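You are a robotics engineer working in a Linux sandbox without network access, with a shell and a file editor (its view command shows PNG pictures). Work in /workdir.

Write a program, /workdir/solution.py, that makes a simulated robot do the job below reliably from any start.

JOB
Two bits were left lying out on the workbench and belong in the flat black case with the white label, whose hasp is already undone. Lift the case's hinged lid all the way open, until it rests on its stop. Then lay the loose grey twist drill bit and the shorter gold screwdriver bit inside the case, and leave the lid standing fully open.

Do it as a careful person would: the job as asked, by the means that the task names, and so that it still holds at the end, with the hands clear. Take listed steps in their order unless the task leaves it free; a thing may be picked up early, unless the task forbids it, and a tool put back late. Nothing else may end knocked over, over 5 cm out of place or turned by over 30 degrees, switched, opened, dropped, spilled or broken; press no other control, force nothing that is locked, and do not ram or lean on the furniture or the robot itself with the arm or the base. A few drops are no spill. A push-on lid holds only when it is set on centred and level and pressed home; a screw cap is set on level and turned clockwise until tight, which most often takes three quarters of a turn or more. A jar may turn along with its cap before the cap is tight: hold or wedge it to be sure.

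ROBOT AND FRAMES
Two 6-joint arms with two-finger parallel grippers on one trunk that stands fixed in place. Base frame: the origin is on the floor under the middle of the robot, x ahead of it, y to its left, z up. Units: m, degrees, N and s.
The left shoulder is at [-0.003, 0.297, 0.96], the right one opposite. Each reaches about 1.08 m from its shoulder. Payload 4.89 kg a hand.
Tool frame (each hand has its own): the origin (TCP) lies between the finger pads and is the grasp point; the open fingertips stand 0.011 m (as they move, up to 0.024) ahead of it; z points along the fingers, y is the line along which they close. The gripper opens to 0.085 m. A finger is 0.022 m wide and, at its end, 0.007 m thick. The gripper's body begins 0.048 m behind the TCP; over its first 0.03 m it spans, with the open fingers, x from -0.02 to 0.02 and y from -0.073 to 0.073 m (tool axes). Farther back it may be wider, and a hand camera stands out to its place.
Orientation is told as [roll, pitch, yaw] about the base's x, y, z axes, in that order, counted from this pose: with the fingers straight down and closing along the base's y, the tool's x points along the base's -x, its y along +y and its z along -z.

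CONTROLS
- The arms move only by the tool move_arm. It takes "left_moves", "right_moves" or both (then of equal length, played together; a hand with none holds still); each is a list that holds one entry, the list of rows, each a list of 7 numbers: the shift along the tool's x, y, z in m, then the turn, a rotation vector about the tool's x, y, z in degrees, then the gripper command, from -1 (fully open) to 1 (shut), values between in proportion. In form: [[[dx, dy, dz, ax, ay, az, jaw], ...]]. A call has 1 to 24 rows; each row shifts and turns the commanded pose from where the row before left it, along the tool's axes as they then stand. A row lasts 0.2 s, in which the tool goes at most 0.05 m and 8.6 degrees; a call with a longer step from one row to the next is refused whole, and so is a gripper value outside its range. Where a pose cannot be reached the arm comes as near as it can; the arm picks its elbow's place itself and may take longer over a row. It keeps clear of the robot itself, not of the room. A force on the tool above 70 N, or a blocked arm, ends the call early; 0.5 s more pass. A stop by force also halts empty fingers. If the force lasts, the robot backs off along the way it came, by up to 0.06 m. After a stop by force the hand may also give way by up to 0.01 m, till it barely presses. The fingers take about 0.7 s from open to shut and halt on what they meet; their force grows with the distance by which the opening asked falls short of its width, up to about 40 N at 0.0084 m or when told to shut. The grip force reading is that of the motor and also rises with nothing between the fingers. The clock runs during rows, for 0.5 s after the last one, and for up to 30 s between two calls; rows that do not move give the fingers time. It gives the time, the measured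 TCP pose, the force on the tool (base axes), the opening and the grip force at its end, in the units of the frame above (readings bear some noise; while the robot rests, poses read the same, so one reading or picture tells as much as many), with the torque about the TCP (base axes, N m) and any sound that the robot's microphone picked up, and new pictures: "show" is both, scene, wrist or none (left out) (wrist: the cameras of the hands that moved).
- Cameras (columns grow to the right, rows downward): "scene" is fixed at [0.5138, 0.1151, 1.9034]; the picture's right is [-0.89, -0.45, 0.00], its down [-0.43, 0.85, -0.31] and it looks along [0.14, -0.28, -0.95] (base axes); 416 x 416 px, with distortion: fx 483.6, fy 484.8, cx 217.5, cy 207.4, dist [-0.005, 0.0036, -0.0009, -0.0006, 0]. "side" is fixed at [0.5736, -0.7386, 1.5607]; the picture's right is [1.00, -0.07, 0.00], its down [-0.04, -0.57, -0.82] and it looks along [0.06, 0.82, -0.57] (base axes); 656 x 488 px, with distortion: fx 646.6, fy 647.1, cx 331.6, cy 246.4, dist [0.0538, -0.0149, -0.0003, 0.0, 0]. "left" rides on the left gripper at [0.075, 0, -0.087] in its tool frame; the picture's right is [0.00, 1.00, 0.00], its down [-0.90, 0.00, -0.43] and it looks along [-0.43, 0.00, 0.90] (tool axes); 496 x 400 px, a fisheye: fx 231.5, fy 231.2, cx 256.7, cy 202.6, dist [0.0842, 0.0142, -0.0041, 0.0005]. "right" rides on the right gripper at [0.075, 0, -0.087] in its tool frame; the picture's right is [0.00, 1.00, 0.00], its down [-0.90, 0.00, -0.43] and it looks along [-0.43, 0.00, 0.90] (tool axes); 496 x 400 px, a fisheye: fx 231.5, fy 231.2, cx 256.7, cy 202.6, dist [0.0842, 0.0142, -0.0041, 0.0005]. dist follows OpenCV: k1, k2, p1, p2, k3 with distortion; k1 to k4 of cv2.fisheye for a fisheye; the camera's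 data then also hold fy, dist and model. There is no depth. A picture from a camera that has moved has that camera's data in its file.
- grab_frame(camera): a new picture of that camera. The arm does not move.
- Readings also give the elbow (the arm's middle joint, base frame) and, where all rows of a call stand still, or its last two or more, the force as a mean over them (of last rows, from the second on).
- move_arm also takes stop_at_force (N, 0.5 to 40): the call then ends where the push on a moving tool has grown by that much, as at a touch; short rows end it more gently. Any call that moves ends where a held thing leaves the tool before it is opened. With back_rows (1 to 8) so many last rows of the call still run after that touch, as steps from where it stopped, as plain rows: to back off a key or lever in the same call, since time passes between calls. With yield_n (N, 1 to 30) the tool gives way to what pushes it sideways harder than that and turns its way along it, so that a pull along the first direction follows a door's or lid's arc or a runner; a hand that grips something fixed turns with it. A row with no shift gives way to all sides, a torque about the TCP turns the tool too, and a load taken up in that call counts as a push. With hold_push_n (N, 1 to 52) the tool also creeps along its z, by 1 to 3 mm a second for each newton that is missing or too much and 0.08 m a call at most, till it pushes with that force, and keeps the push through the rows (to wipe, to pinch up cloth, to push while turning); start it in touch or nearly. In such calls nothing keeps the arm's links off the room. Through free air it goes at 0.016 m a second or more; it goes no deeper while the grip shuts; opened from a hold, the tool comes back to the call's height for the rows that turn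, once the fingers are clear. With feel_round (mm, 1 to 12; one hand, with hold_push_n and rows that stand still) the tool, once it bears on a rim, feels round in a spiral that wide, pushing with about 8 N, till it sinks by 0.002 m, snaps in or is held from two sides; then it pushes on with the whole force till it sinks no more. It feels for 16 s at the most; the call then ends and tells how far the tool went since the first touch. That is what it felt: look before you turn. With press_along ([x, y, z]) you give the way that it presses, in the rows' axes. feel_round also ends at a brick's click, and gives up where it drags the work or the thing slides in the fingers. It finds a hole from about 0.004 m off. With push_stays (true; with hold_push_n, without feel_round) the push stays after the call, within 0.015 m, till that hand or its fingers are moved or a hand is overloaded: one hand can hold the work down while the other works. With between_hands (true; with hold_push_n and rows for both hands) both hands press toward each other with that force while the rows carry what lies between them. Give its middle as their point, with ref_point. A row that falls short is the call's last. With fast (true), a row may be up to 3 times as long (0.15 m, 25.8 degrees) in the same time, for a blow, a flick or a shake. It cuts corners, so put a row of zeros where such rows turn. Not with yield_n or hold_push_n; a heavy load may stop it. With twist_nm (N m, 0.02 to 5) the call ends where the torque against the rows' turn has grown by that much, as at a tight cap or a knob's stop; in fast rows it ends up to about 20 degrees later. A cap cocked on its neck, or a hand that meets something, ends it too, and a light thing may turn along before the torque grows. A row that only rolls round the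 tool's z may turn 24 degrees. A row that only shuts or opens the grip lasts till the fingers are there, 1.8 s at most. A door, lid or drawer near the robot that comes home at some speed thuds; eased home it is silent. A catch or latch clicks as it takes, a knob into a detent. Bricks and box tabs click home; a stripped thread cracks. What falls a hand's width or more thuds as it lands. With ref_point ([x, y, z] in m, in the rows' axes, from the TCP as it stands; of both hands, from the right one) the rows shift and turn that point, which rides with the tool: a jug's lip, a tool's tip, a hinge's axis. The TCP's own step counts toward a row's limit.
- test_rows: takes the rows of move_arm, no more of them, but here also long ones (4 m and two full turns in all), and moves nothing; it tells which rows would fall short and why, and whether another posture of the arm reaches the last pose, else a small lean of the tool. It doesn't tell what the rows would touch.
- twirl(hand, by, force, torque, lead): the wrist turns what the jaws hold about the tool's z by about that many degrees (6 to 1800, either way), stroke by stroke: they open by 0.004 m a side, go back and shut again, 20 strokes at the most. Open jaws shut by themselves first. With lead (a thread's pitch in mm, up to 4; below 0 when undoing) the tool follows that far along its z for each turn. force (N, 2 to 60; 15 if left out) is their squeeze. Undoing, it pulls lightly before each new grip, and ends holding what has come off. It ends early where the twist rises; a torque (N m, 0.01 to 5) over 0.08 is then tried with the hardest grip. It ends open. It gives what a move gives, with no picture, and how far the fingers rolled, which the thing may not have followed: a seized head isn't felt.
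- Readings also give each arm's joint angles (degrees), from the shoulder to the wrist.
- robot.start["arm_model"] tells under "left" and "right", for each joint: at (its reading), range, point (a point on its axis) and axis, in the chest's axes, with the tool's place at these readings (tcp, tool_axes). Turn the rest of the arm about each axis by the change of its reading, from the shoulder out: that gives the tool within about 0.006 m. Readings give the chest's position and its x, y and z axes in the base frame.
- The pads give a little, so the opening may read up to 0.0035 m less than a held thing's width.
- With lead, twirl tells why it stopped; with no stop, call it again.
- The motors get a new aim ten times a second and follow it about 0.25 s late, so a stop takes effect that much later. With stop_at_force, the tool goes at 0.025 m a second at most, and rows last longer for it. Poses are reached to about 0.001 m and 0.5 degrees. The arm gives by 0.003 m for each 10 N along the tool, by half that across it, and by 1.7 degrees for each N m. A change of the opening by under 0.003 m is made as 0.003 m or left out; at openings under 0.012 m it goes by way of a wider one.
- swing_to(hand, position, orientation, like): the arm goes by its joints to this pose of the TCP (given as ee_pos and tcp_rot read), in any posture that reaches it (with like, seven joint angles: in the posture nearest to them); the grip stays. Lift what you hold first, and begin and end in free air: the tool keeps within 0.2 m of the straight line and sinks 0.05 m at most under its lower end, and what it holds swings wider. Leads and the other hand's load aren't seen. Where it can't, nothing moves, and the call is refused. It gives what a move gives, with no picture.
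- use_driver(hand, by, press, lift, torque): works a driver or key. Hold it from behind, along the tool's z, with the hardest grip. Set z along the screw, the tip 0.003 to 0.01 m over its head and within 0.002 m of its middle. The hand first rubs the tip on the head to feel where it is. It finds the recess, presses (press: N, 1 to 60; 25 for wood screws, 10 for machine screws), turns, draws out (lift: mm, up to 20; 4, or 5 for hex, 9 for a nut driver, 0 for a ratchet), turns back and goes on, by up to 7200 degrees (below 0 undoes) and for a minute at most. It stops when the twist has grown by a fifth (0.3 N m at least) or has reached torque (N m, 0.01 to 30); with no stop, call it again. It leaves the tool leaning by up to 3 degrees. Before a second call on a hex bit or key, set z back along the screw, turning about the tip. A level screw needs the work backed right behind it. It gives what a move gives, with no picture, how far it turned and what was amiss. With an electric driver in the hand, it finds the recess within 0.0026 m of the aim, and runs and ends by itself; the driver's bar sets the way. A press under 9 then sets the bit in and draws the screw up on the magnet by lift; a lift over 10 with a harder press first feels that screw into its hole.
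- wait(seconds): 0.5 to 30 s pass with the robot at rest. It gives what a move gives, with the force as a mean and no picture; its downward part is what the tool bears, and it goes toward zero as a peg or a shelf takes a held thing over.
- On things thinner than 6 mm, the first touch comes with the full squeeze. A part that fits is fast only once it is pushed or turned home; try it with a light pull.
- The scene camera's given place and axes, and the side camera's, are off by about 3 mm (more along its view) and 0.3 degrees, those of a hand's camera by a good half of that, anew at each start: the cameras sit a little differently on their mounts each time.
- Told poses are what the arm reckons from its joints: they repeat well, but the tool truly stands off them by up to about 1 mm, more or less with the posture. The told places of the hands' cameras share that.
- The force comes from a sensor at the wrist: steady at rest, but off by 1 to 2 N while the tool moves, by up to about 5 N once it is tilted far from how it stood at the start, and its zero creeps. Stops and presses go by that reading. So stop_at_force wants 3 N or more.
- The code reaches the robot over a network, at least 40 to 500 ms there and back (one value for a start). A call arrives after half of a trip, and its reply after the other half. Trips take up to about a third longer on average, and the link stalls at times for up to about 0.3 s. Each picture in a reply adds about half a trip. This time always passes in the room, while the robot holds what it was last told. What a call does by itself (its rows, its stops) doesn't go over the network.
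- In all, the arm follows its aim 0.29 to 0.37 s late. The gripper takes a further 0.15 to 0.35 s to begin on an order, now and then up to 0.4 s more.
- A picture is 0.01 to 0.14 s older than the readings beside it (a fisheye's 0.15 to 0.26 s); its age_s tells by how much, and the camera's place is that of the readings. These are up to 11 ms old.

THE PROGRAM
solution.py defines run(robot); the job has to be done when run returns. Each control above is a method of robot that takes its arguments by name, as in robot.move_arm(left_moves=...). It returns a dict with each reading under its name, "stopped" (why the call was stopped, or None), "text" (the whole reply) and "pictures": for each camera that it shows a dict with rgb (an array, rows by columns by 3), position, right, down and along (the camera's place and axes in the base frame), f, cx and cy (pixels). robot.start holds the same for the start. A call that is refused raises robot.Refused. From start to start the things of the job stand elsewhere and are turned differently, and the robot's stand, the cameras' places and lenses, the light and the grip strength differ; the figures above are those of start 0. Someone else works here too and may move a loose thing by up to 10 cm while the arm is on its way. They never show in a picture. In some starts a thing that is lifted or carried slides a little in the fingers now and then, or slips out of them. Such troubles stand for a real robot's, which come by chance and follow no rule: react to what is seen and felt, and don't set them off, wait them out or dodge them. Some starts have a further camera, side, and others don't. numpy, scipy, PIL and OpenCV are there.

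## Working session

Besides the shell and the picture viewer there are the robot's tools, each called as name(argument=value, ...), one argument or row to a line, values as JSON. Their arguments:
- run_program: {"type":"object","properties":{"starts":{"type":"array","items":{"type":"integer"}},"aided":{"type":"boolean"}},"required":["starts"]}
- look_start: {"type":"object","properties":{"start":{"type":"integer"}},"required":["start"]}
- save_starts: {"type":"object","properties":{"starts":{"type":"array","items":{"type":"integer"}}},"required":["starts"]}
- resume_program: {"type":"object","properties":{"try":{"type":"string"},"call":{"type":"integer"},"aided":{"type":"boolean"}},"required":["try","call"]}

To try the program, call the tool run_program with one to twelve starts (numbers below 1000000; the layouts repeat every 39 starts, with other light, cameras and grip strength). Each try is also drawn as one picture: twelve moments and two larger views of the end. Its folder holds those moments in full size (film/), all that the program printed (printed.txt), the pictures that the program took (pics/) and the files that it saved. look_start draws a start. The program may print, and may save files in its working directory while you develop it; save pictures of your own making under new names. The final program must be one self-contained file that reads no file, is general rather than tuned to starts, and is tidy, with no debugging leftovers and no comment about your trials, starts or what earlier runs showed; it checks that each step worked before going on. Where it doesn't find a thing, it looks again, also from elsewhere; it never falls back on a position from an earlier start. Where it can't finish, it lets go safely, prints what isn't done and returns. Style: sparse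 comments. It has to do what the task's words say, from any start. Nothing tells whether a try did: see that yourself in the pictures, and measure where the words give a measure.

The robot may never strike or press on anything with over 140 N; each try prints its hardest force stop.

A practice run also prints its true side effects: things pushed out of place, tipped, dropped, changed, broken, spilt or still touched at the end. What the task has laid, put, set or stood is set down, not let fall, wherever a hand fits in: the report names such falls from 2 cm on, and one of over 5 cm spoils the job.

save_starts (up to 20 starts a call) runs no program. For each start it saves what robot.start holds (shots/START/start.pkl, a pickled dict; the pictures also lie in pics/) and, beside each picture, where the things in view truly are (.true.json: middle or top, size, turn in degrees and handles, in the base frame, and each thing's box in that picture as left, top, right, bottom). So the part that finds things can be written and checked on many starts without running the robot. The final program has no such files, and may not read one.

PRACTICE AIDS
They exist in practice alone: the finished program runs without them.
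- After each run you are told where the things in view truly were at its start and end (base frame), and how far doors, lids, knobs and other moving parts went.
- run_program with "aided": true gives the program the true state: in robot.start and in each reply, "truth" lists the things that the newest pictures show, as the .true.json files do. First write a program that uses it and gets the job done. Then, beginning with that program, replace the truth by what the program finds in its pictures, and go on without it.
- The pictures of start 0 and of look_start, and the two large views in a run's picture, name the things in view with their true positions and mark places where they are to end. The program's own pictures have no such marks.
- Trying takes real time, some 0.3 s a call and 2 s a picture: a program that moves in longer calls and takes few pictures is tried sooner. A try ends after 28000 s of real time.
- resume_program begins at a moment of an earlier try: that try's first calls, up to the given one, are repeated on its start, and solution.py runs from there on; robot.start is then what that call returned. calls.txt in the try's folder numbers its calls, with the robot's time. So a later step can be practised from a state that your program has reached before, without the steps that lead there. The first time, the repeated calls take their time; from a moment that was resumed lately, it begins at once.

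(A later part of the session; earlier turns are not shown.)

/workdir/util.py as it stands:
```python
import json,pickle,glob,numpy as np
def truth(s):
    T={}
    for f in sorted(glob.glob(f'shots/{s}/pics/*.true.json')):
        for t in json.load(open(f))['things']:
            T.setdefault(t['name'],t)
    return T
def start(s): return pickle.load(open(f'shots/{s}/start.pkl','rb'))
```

View /workdir/v/scene0.jpg

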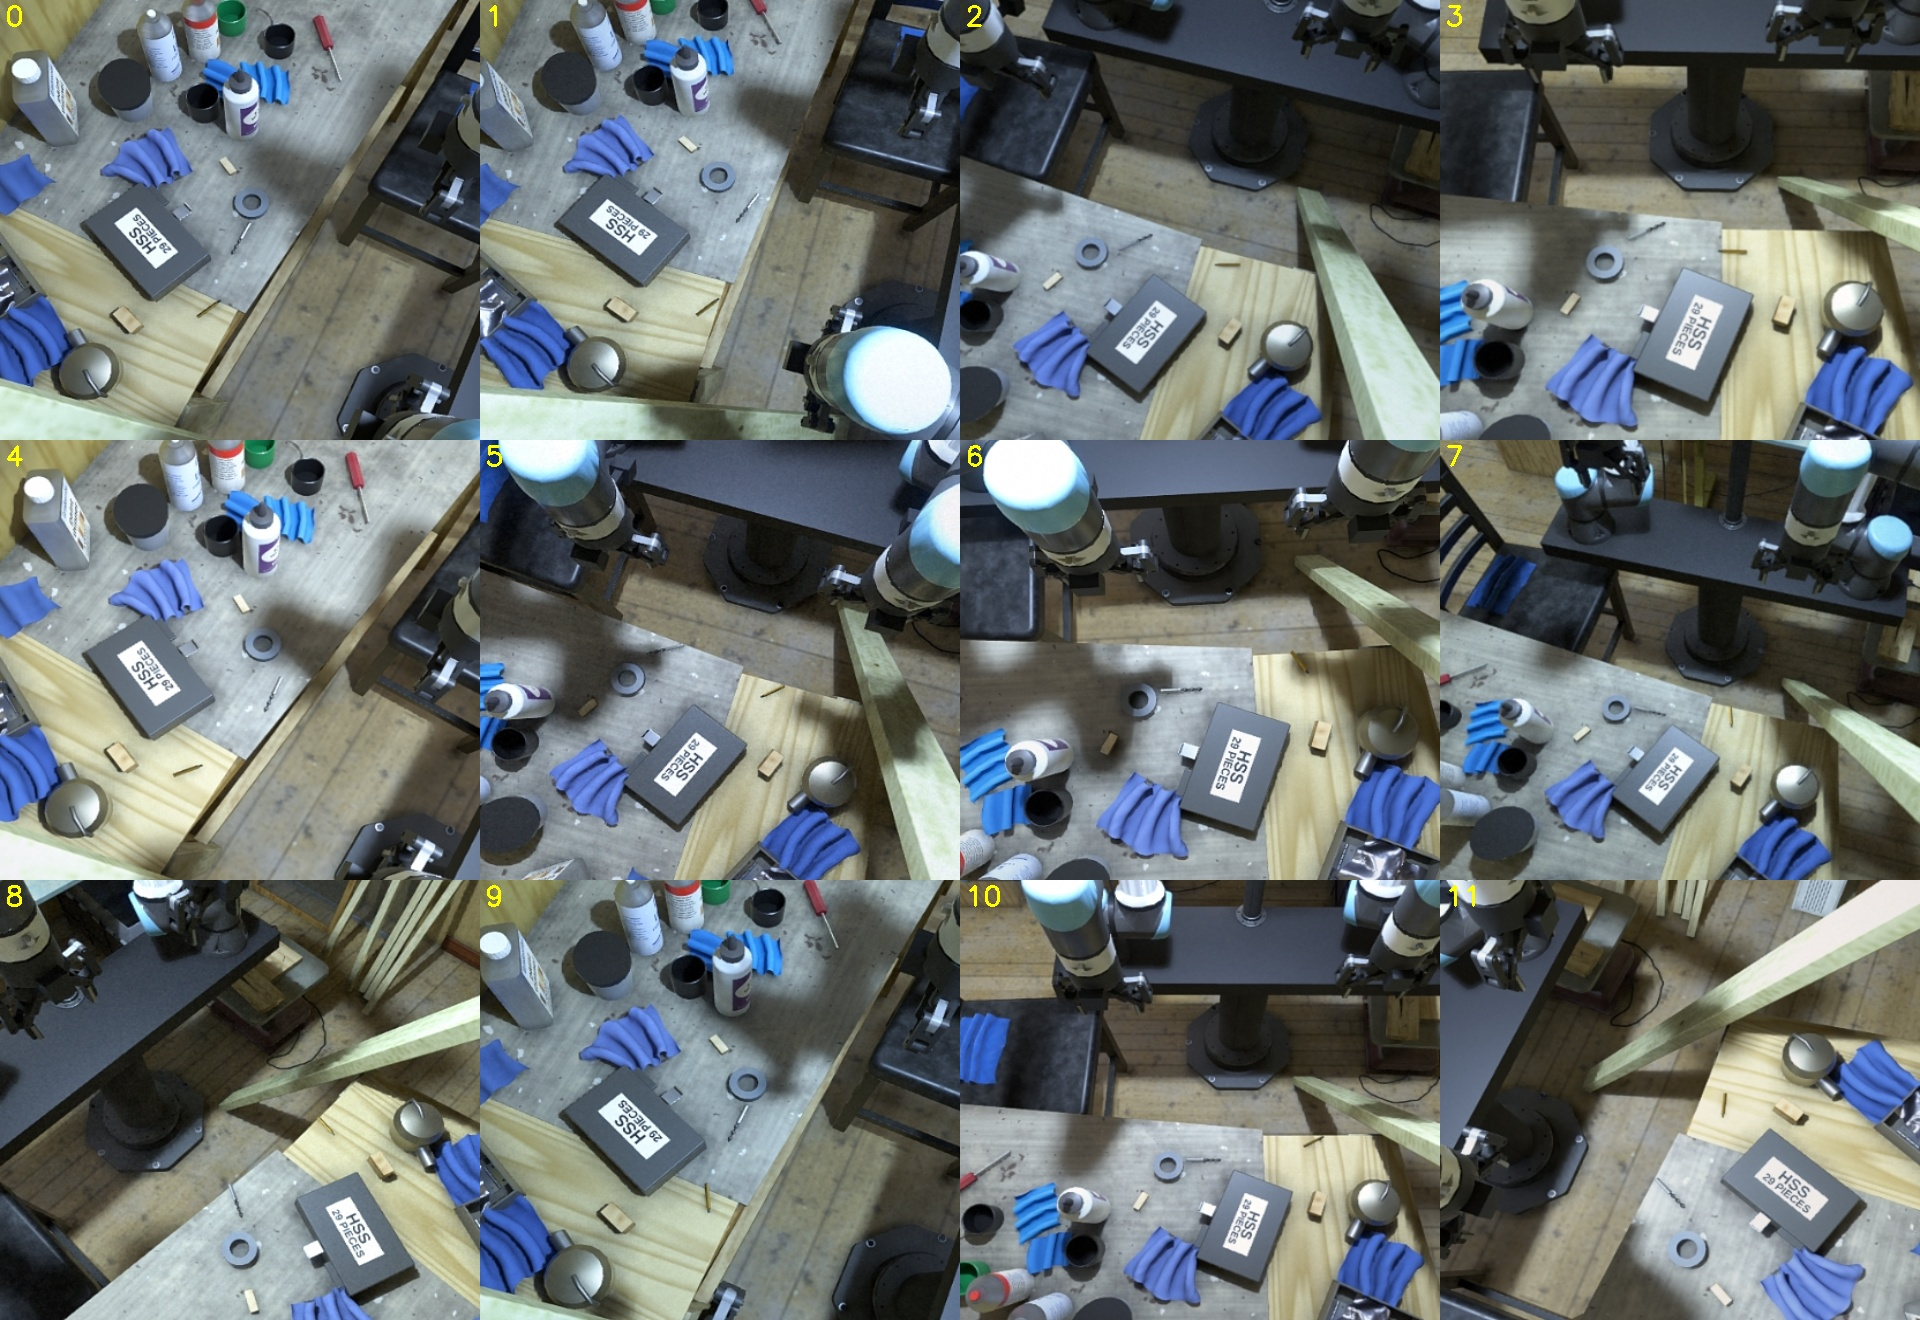

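View /workdir/v/side0.jpg

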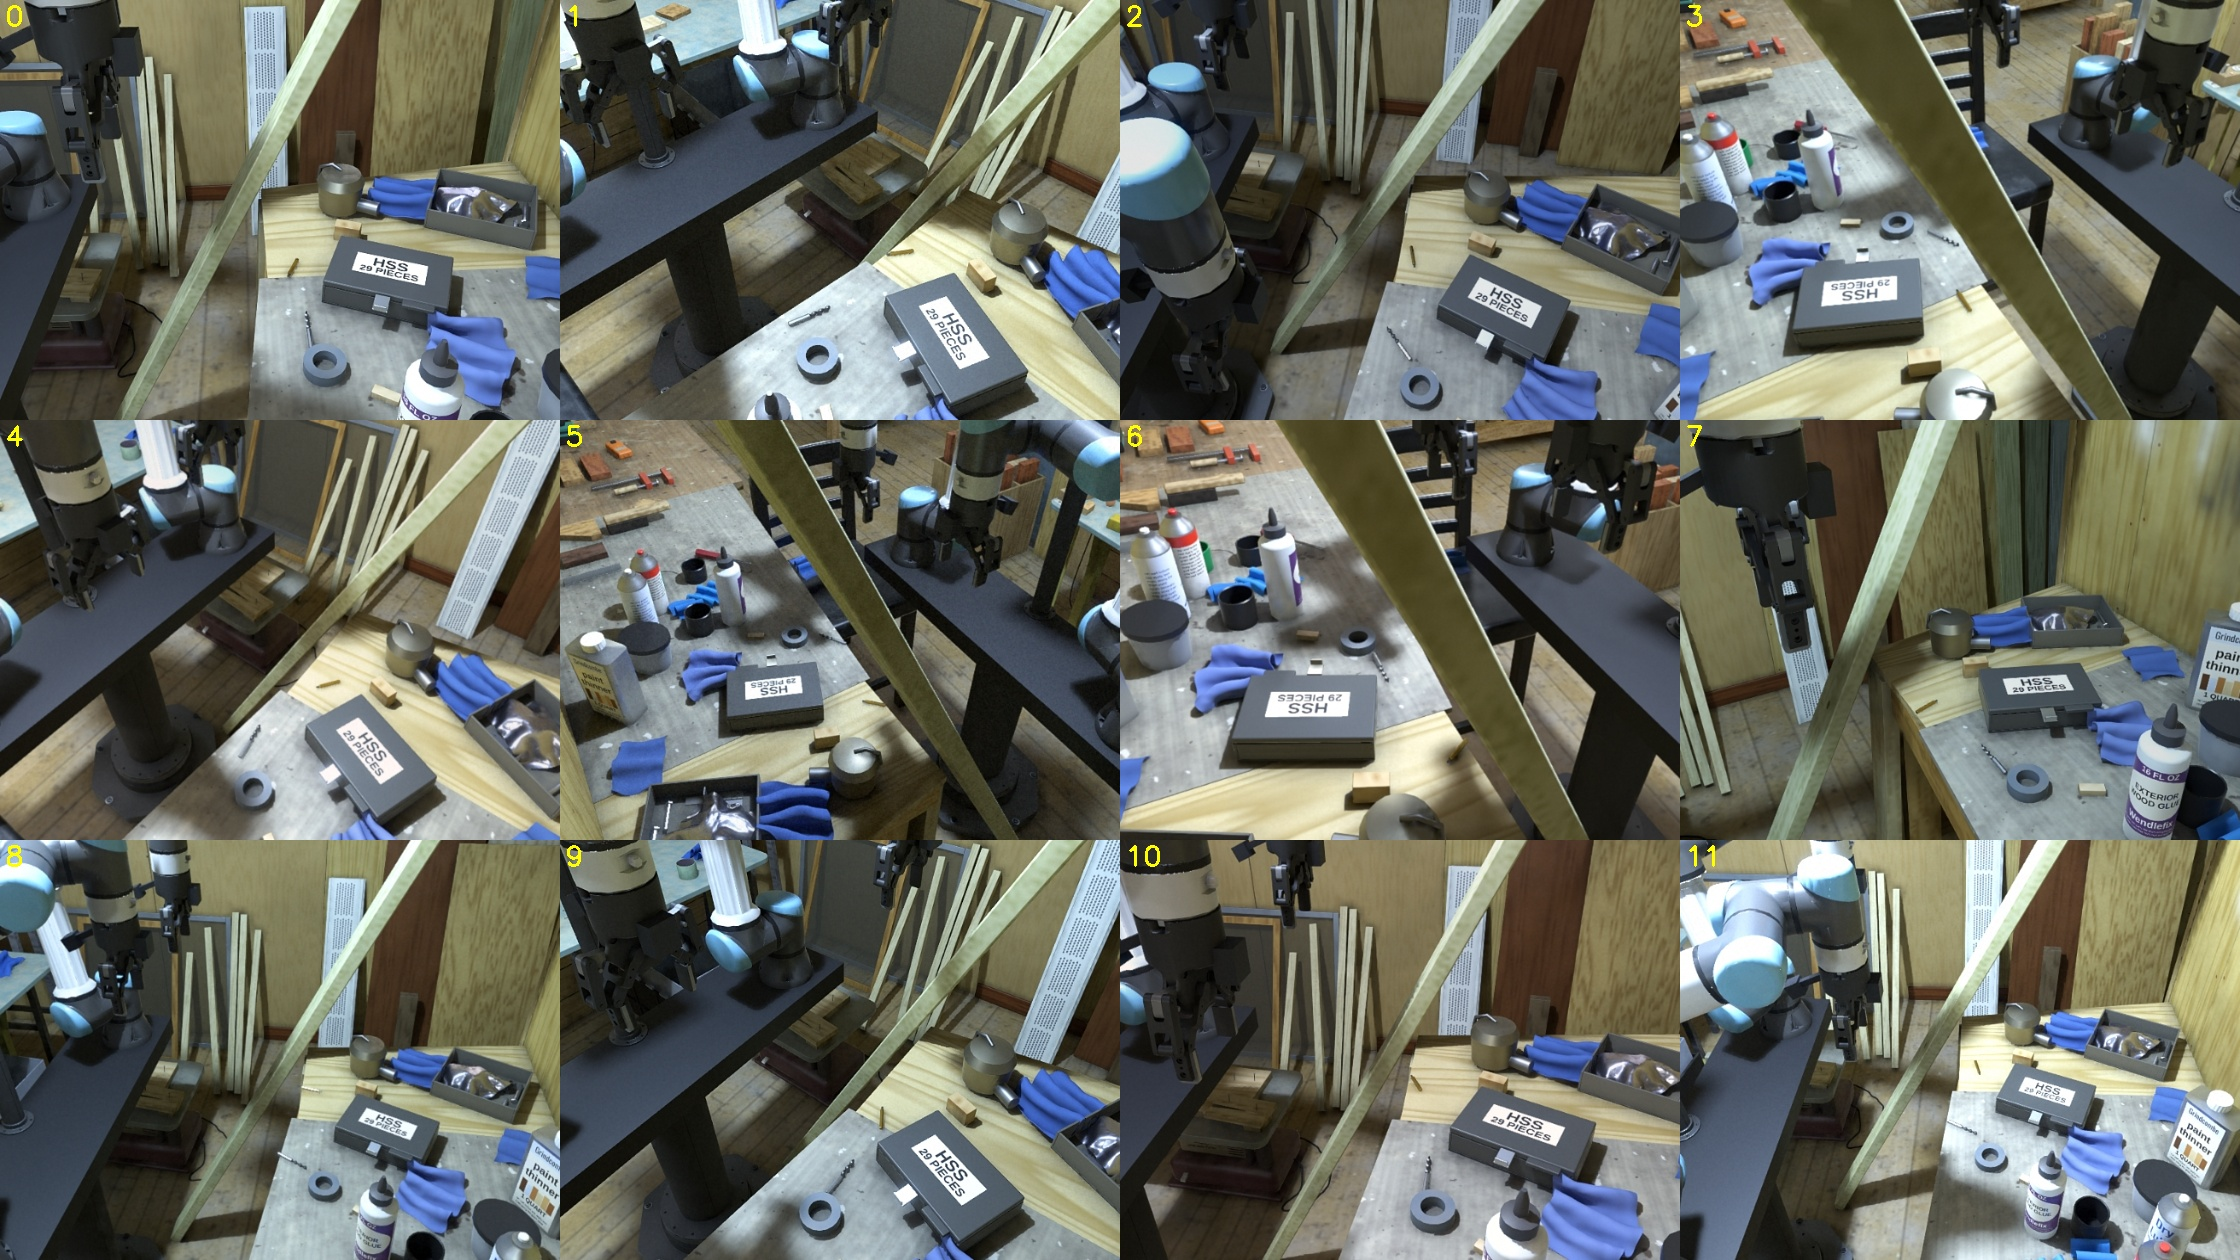

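```bash
cd /workdir; cat >> util.py <<'E'
import cv2
def project(cam,P):
    P=np.asarray(P,float); d=P-cam['position']
    x,y,z=d@cam['right'],d@cam['down'],d@cam['along']
    k=cam.get('dist',np.zeros(5))
    if cam.get('model')=='fisheye':
        r=np.hypot(x,y)+1e-12; th=np.arctan2(r,z); t2=th*th
        s=th*(1+t2*(k[0]+t2*(k[1]+t2*(k[2]+t2*k[3]))))/r
        u,v=x*s,y*s
    else:
        a,b=x/z,y/z; r2=a*a+b*b; g=1+r2*(k[0]+r2*(k[1]+r2*k[4]))
        u=a*g+2*k[2]*a*b+k[3]*(r2+2*a*a); v=b*g+k[2]*(r2+2*b*b)+2*k[3]*a*b
    return np.stack([cam['cx']+cam['f']*u,cam['cy']+cam.get('fy',cam['f'])*v],-1)
E
python3 -c "
from util import *
ims=[]
for s in [0,1,7,9,10,6,20,34,31]:
    d=start(s); c=d['pictures']['side']; T=truth(s)
    u,v=project(c,np.array(T['drill bit case lid']['centre'])+[0,-0.03,-0.01])
    im=cv2.getRectSubPix(c['rgb'][:,:,::-1].copy(),(200,150),(u,v)); im=cv2.resize(im,None,fx=3.3,fy=3.3,interpolation=cv2.INTER_CUBIC)
    im=(255*(im/255.)**0.65).astype(np.uint8); ims.append(im)
cv2.imwrite('v/a.jpg',np.vstack([np.hstack(ims[i*3:i*3+3]) for i in range(3)]))
seen=set()
for s in range(40):
    T=truth(s); o=np.array(T['drill bit case lid']['centre'])-[0.805,-0.046,0.945]
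    for n,t in T.items():
        if n not in seen: seen.add(n); print(o.round(2),{k:v for k,v in t.items() if k!='box'})
"
```

```text
[0. 0. 0.] {'name': 'drill bit case lid', 'centre': [0.805, -0.046, 0.945], 'handles': [[0.829, -0.135, 0.945]], 'moves': 'turns', 'axis': [-0.93, 0.37, 0.0], 'pivot': [0.829, 0.015, 0.938], 'now': 0.2, 'shut_open': [0.0, 110.0]}
[0. 0. 0.] {'name': 'drill bit', 'centre': [0.66, -0.13, 0.904], 'size': [0.075, 0.008, 0.008], 'yaw': 90.0, 'tilt': 0, 'foot_top_z': [0.9, 0.908]}
[0. 0. 0.] {'name': 'drill bit case', 'top': [0.805, -0.045, 0.905], 'size': [0.186, 0.116], 'yaw': -22.0}
[0. 0. 0.] {'name': 'driver bit', 'centre': [0.647, 0.021, 0.903], 'size': [0.052, 0.006, 0.006], 'yaw': -115.0, 'tilt': 1, 'foot_top_z': [0.899, 0.906]}
[0. 0. 0.] {'name': 'long treated stud', 'centre': [0.654, 0.275, 1.101], 'size': [2.428, 0.089, 0.038], 'yaw': -1.0, 'tilt': 64, 'foot_top_z': [0.0, 2.202]}
[0. 0. 0.] {'name': 'insulating tape roll', 'centre': [0.675, -0.205, 0.909], 'size': [0.064, 0.064, 0.019], 'yaw': 0.0, 'tilt': 0, 'foot_top_z': [0.9, 0.919]}
[0.   0.05 0.  ] {'name': 'spray gun cup', 'centre': [0.773, 0.252, 0.952], 'size': [0.139, 0.098, 0.105], 'yaw': -30.0, 'tilt': 0, 'foot_top_z': [0.899, 1.004]}
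[0.   0.05 0.  ] {'name': 'pine offcut', 'centre': [0.76, 0.155, 0.916], 'size': [0.05, 0.025, 0.035], 'yaw': -20.0, 'tilt': 0, 'foot_top_z': [0.899, 0.934]}
[0.   0.05 0.  ] {'name': 'exterior wood glue bottle', 'centre': [0.772, -0.305, 1.01], 'size': [0.064, 0.064, 0.22], 'yaw': -50.0, 'tilt': 0, 'foot_top_z': [0.9, 1.12]}
[0.05 0.   0.  ] {'name': 'maple offcut', 'centre': [0.805, -0.26, 0.906], 'size': [0.04, 0.016, 0.012], 'yaw': -30.0, 'tilt': 0, 'foot_top_z': [0.9, 0.912]}
[0.05 0.   0.  ] {'name': 'drill bit case hasp', 'centre': [0.823, -0.124, 0.946], 'handles': [[0.819, -0.134, 0.95]], 'moves': 'turns', 'axis': [-0.93, 0.37, 0.0], 'pivot': [0.83, -0.108, 0.947], 'now': 80.0, 'shut_open': [0.0, 80.0]}
[-0.05  0.05  0.  ] {'name': 'denim rag', 'centre': [0.844, 0.269, 0.917], 'corners': [[0.829, 0.366, 0.904], [0.764, 0.247, 0.915], [0.876, 0.183, 0.917], [0.918, 0.279, 0.95]], 'top_z': 0.95, 'own_corners': [[0.876, 0.183, 0.917], [0.918, 0.279, 0.95], [0.837, 0.367, 0.9], [0.765, 0.246, 0.923]], 'lies_open': 0.4}
[0.   0.05 0.  ] {'name': 'paper shop towel', 'centre': [0.779, -0.424, 0.91], 'corners': [[0.806, -0.371, 0.901], [0.715, -0.395, 0.913], [0.753, -0.473, 0.904], [0.851, -0.448, 0.907]], 'top_z': 0.924, 'own_corners': [[0.749, -0.471, 0.92], [0.851, -0.448, 0.907], [0.806, -0.371, 0.901], [0.715, -0.395, 0.913]], 'lies_open': 0.61}
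```

View /workdir/v/a.jpg

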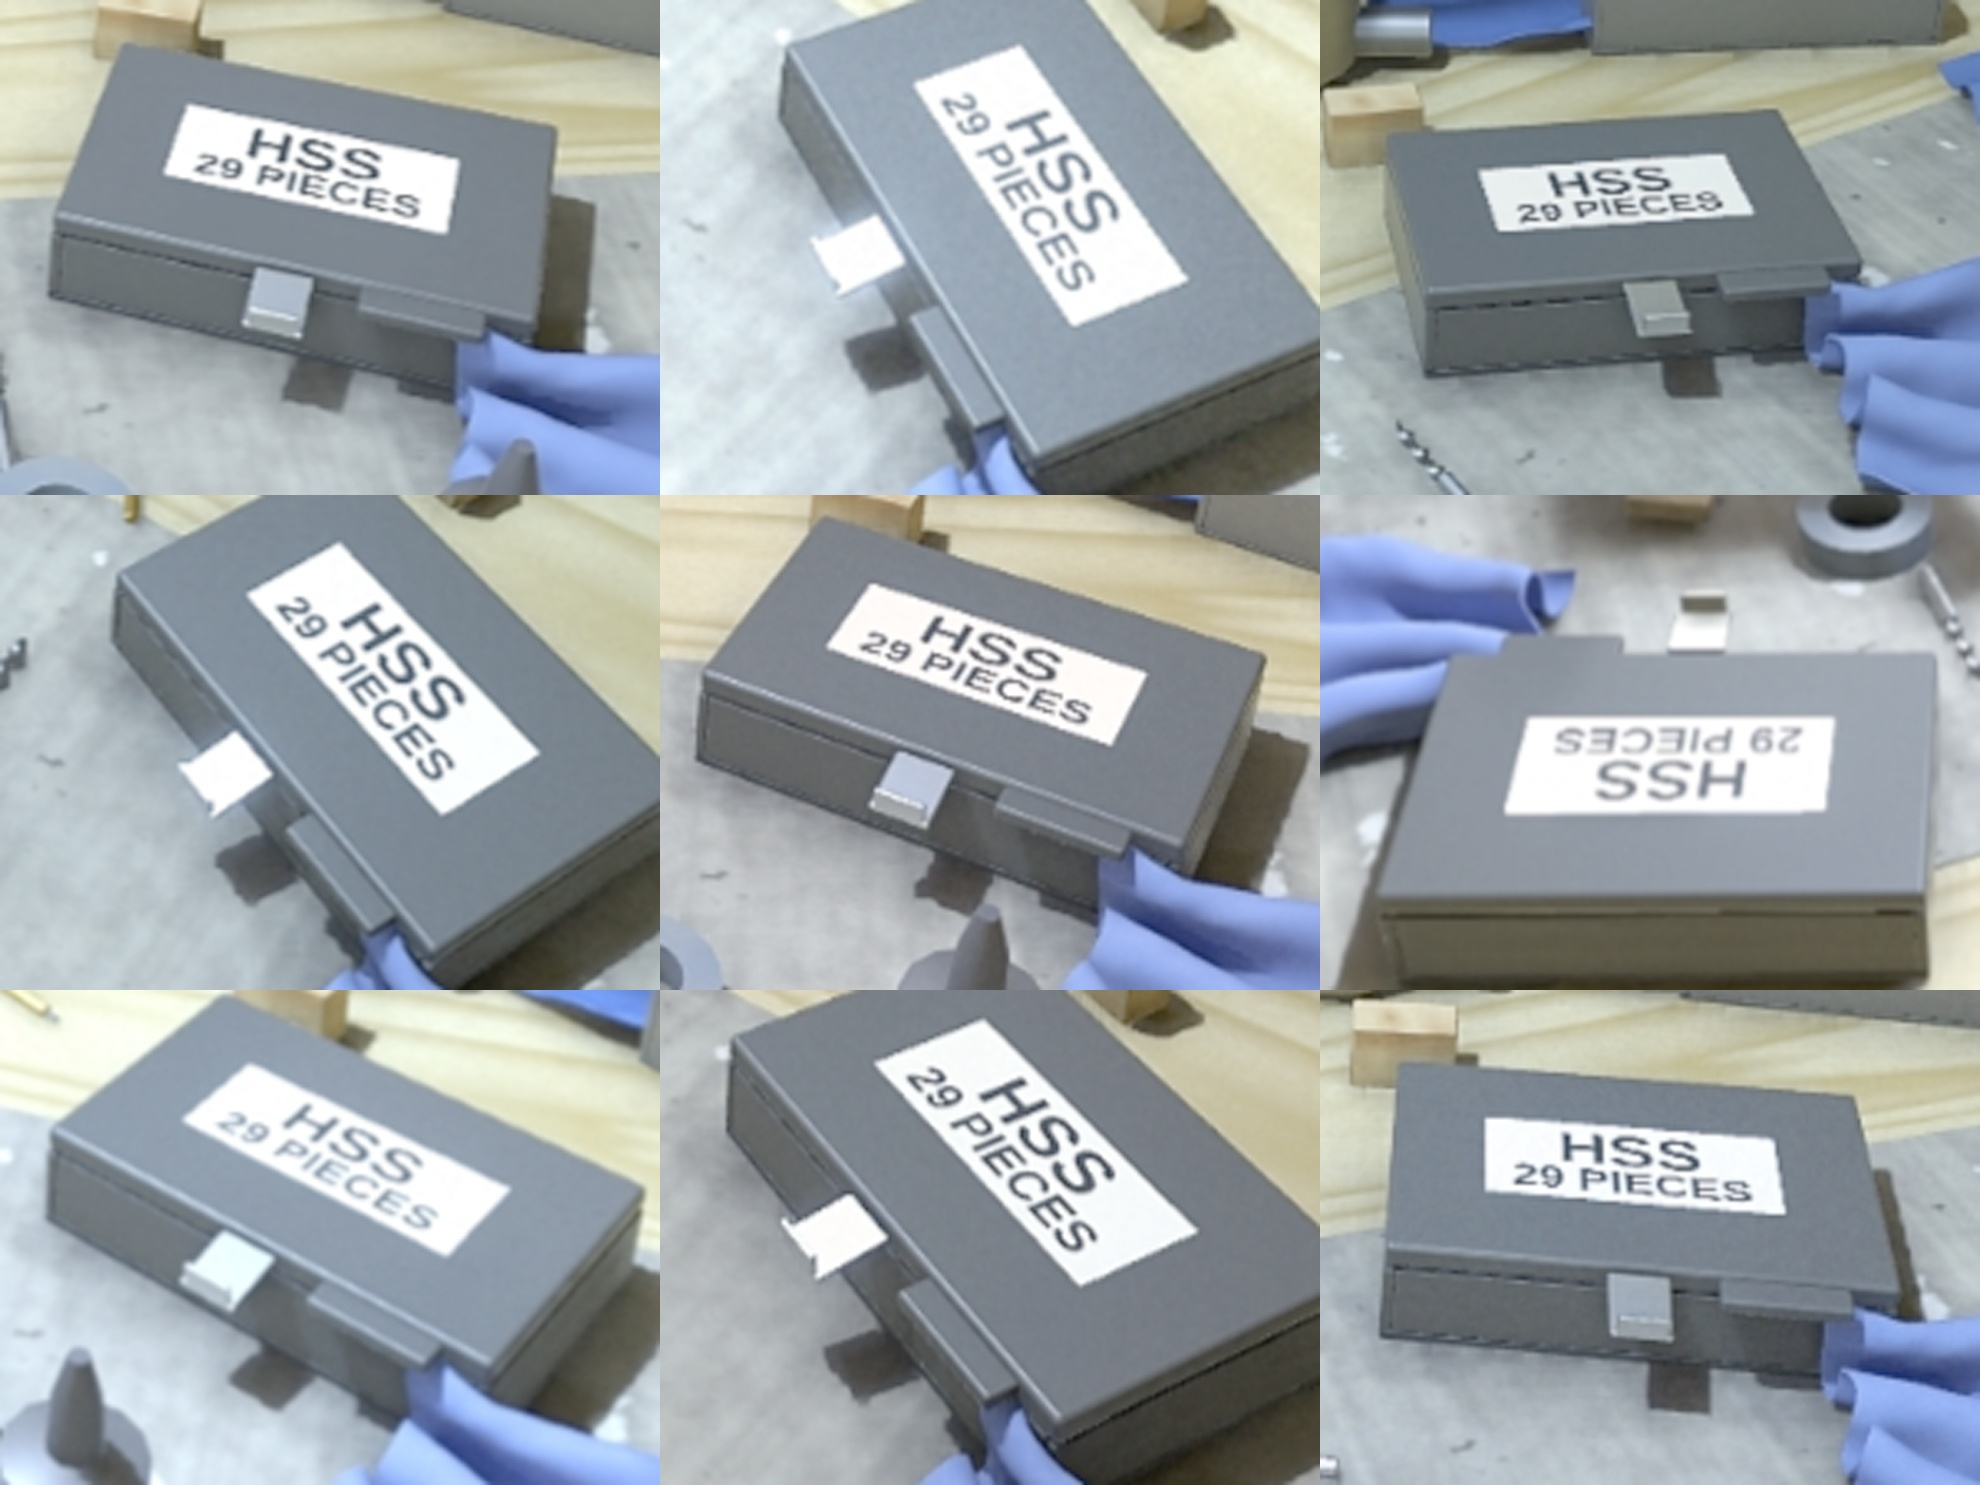

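```bash
cd /workdir; cat > base.py <<'E'
import numpy as np, cv2, pickle
from scipy.spatial.transform import Rotation as Rot
DOWN = np.diag([-1.0, 1.0, -1.0])
Z = np.array([0, 0, 1.0])
def rot(axis, deg):
    axis=np.asarray(axis,float)
    return Rot.from_rotvec(axis/np.linalg.norm(axis)*np.radians(deg)).as_matrix()
def jaw(w): return float(np.clip(1-2*w/0.085,-1,1))
class Arm:
    def __init__(s, robot, side='right'):
        s.robot=robot; s.side=side; s.take(robot.start); s.p=s.pos.copy(); s.R=s.rot.copy(); s.w=0.085; s.n=0
    def take(s,r):
        s.r=r; k=s.side
        s.pos=np.array(r[k+'_ee_pos']); s.rot=Rot.from_euler('xyz',r[k+'_tcp_rot'],degrees=True).as_matrix()@DOWN
        s.force=np.array(r[k+'_ft_force']); s.opening=r[k+'_opening']; return r
    def rows(s,way,step=0.04,turn=7):
        p,R,w=s.p,s.R,s.w; out=[]
        for q,Q,x in way:
            q=np.asarray(q,float)
            rv=Rot.from_matrix(R.T@Q).as_rotvec(degrees=True)
            n=max(1,int(np.ceil(max(np.linalg.norm(q-p)/step,np.linalg.norm(rv)/turn))))
            dR=Rot.from_rotvec(rv/n,degrees=True).as_matrix()
            for i in range(n):
                out.append([*(R.T@(q-p)/n),*(rv/n),jaw(x)]); R=R@dR
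            p,R,w=q,Q,x
        return [[float(a) for a in r] for r in out],p,R,w
    def path(s,way,step=0.04,turn=7,**kw):
        rows,p,R,w=s.rows(way,step,turn)
        for i in range(0,len(rows),24):
            r=s.take(s.robot.move_arm(**{s.side+'_moves':[rows[i:i+24]]},**kw))
            if r['stopped']:
                s.p,s.R,s.w=s.pos.copy(),s.rot.copy(),w; print('STOPPED',r['stopped']); return r
        s.p,s.R,s.w=p,R,w
        return r
    def go(s,p=None,R=None,w=None,**kw):
        return s.path([(s.p if p is None else p,s.R if R is None else R,s.w if w is None else w)],**kw)
    def log(s,tag=''):
        r=s.r;k=s.side
        print(tag,'t',r['t'],'err',((s.pos-s.p)*1000).round(1),round(np.degrees(Rot.from_matrix(s.R.T@s.rot).magnitude()),1),'F',s.force,'op',s.opening,r[k+'_finger_force'],'q',r[k+'_joint angles'],r['stopped'],[l for l in r['text'].split('\n') if 'sound' in l.lower()])
    def snap(s,*cams):
        for c in cams: s.robot.grab_frame(camera=c)
def tr(r,name):
    t=r['truth']; t=t['things'] if isinstance(t,dict) else t
    return next((x for x in t if x['name']==name),None)
E
cat > e1.py <<'E'
def run(robot):
    a=Arm(robot); print(robot.start['truth'][:2] if isinstance(robot.start['truth'],list) else list(robot.start['truth']))
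    lid=tr(robot.start,'drill bit case lid'); c=np.array(lid['centre']); 
    r=a.go([c[0]-0.15,c[1]-0.03,1.15],DOWN); a.log(); print(r['text']); print(r.keys())
    a.snap('right')
    a.go([c[0]-0.17,c[1]+0.02,1.08],rot([0,1,0],15)@DOWN); a.log(); a.snap('right')
    a.go([c[0]-0.02,c[1],1.10],rot([0,1,0],0)@DOWN); a.log(); a.snap('right')
    h=np.array(lid['handles'][0])
    Y=rot(Z,-22)
    a.go(h+[0,0,0.08],Y@DOWN); a.log(); a.snap('right','side')
    a.go(h+[0,0,0.08],rot(Z,68)@DOWN); a.log(); a.snap('right','side')
    a.go(h+[0,0,0.04],rot(Z,68)@DOWN,0.03); a.go(); a.log(); a.snap('right','side')
    a.go(h+[0,0,0.06],Y@rot([1,0,0],30)@DOWN,0.03); a.go(); a.log(); a.snap('right','side','scene')
E
cat base.py e1.py > solution.py
```

```text
(no output)
```

run_program(
  starts=[0],
  aided=true,
)

```text
start 0: the program ran to its end; ended at 22 s after 21 calls; force stops 0; side effects: bitcase lid was not taken as far as it goes; picture: runs/003_start0/film.png
truly, at the start (base frame, m): drill bit case lid middle [0.805, -0.046, 0.945], turned to 0.2 degrees (shut 0.0, open 110.0); drill bit middle [0.66, -0.13, 0.904], turned 90.0 degrees; drill bit case top [0.805, -0.045, 0.905], turned -22.0 degrees; driver bit middle [0.647, 0.021, 0.903], turned -115.0 degrees; long treated stud middle [0.654, 0.275, 1.101], turned -1.0 degrees; insulating tape roll middle [0.675, -0.205, 0.909], turned 0.0 degrees
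truly, at the end (base frame, m): drill bit case lid middle [0.805, -0.046, 0.945], turned to 0.2 degrees (shut 0.0, open 110.0); drill bit middle [0.66, -0.13, 0.904], turned 90.0 degrees; drill bit case top [0.805, -0.045, 0.905], turned -22.0 degrees; driver bit middle [0.647, 0.021, 0.903], turned -115.0 degrees; drill bit case hasp middle [0.773, -0.124, 0.946], turned to 80.0 degrees (shut 0.0, open 80.0); denim rag middle [0.888, -0.195, 0.916], its own corners [[0.904, -0.288, 0.911], [0.955, -0.135, 0.904], [0.852, -0.122, 0.931], [0.809, -0.218, 0.914]], 42% lying open; drill bit case middle [0.805, -0.045, 0.919], turned -22.0 degrees; maple offcut middle [0.755, -0.26, 0.906], turned -30.0 degrees; insulating tape roll middle [0.675, -0.205, 0.909], turned 0.0 degrees; exterior wood glue bottle middle [0.772, -0.355, 1.01], turned -50.0 degrees; spray can cap middle [0.86, -0.36, 0.93], turned 0.0 degrees; screw tub middle [1.0, -0.31, 0.941], turned -50.0 degrees; pine offcut middle [0.76, 0.105, 0.916], turned -20.0 degrees; paint thinner can middle [1.1, -0.205, 0.996], turned -55.0 degrees; can cap middle [1.1, -0.205, 1.095], turned -55.0 degrees; denim rag middle [1.101, -0.038, 0.907], its own corners [[1.119, -0.111, 0.901], [1.164, -0.007, 0.904], [1.079, 0.026, 0.903], [1.036, -0.08, 0.901]], 72% lying open
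truly, parts that move: drill bit case lid turns from 0 (shut) to 110 (open) degrees: 0.2 at the start, 0.2 to 0.2 on the way, 0.2 at the end; drill bit case hasp turns from 0 (shut) to 80 (open) degrees: 80 at the start, 80 to 80 on the way, 80 at the end; steel hinge leaf turns from 0 (shut) to 175 (open) degrees: 0 at the start, 0 to 0 on the way, 0 at the end
[{'name': 'drill bit case lid', 'centre': [0.805, -0.046, 0.945], 'handles': [[0.829, -0.135, 0.945]], 'moves': 'turns', 'axis': [-0.93, 0.37, 0.0], 'pivot': [0.829, 0.015, 0.938], 'now': 0.2, 'shut_open': [0.0, 110.0]}, {'name': 'drill bit', 'centre': [0.66, -0.13, 0.904], 'size': [0.075, 0.008, 0.008], 'yaw': 90.0, 'tilt': 0, 'foot_top_z': [0.9, 0.908]}]
 t 2.4 err [ 0.2 -0.1  0.2] 0.1 F [-0.1  0.   0.3] op 0.0852 0.1 q [18.8, 25.9, 0.0, 56.8, 82.6, 90.0, 18.8] None []
t: 2.4
left_ee_pos: [0.3721, 0.1091, 1.3092]
left_tcp_rot: [0.0, 0.0, 0.0]
left_ft_force: [0.9, -0.4, 0.7]
left_ft_torque: [0.06, 0.13, 0.01]
left_opening: 0.0852
left_finger_force: 0.0
left_joint angles: [27.2, -4.7, 0.0, 69.4, 64.7, 90.0, 27.2]
left_elbow: [0.0259, 0.43, 1.384]
right_ee_pos: [0.6552, -0.0761, 1.1502]
right_tcp_rot: [-0.1, 0.1, 0.0]
right_ft_force: [-0.1, 0.0, 0.3]
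right_ft_torque: [0.01, -0.03, 0.01]
right_opening: 0.0852
right_finger_force: 0.1
right_joint angles: [18.8, 25.9, 0.0, 56.8, 82.6, 90.0, 18.8]
right_elbow: [0.2341, -0.354, 1.3423]
right joints allow a turn about the tool's z of: [150.0, -190.0]
chest position: [0.0002, 0.0, 0.96]
chest axes: [[1.0, 0.0001, 0.0], [-0.0001, 1.0, 0.0], [0.0, 0.0, 1.0]]
dict_keys(['stopped', 'text', 't', 'left_ee_pos', 'left_tcp_rot', 'left_ft_force', 'left_ft_torque', 'left_opening', 'left_finger_force', 'left_joint angles', 'left_elbow', 'right_ee_pos', 'right_tcp_rot', 'right_ft_force', 'right_ft_torque', 'right_opening', 'right_finger_force', 'right_joint angles', 'right_elbow', "right joints allow a turn about the tool's z of", 'chest position', 'chest axes', 'truth', 'pictures'])
 t 4.2 err [0.2 0.3 0.1] 0.1 F [0.  0.  0.4] op 0.0852 0.0 q [21.5, 36.0, 0.0, 49.0, 71.1, 84.6, 20.8] None []
 t 6.4 err [ 0.2  0.4 -0.1] 0.1 F [0.1 0.1 0.2] op 0.0852 0.1 q [17.8, 51.1, 0.0, 21.8, 72.8, 90.0, 17.8] None []
 t 8.4 err [0.  0.1 0.4] 0.2 F [0.  0.4 0. ] op 0.0852 0.1 q [11.0, 48.5, 0.0, 37.6, 86.1, 90.2, 33.1] None []
 t 12.5 err [0.  0.2 0. ] 0.1 F [0.1 0.7 0.5] op 0.0852 0.0 q [10.9, 48.4, 0.0, 38.1, 86.5, 90.0, -57.0] None []
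 t 15.9 err [ 0.6  0.1 -0.2] 0.2 F [-0.1 -0.1  0.3] op 0.03 0.1 q [10.9, 48.6, 0.0, 43.4, 91.8, 90.0, -57.0] None []
 t 21.3 err [ 0.1 -0.2 -0.2] 0.2 F [-1.8 -0.1  0.3] op 0.03 0.0 q [3.0, 37.4, 0.0, 68.4, 119.3, 63.1, 28.2] None []
```

```bash
cd /workdir; ls runs/003_start0 runs/003_start0/pics; cat > mont.py <<'E'
import sys,cv2,numpy as np
def mont(files,out,cols=3,w=660,h=520,gamma=0.75):
    ims=[]
    for f in files:
        im=cv2.imread(f) if isinstance(f,str) else f
        s=min(w/im.shape[1],h/im.shape[0]); im=cv2.resize(im,None,fx=s,fy=s,interpolation=cv2.INTER_CUBIC if s>1 else cv2.INTER_AREA)
        im=(255*(im/255.)**gamma).astype(np.uint8)
        c=np.zeros((h,w,3),np.uint8); c[:im.shape[0],:im.shape[1]]=im[:h,:w]
        if isinstance(f,str): cv2.putText(c,f.split('/')[-1],(5,18),0,0.6,(0,255,255),2)
        ims.append(c)
    while len(ims)%cols: ims.append(np.zeros((h,w,3),np.uint8))
    cv2.imwrite(out,np.vstack([np.hstack(ims[i:i+cols]) for i in range(0,len(ims),cols)]))
if __name__=='__main__':
    mont(sys.argv[4:],'v/a.jpg',int(sys.argv[1]),int(sys.argv[2]),int(sys.argv[3]))
E
python3 mont.py 4 500 400 $(ls runs/003_start0/pics/*.png | grep -v 000_)
```

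```text
runs/003_start0:
calls.txt
film
film.png
pics
printed.txt
solution.py

runs/003_start0/pics:
000_left.json
000_left.png
000_right.json
000_right.png
000_scene.json
000_scene.png
000_side.json
000_side.png
002_right.json
002_right.png
004_right.json
004_right.png
007_right.json
007_right.png
009_right.json
009_right.png
010_side.json
010_side.png
013_right.json
013_right.png
014_side.json
014_side.png
017_right.json
017_right.png
018_side.json
018_side.png
022_right.json
022_right.png
023_side.json
023_side.png
024_scene.json
024_scene.png
```

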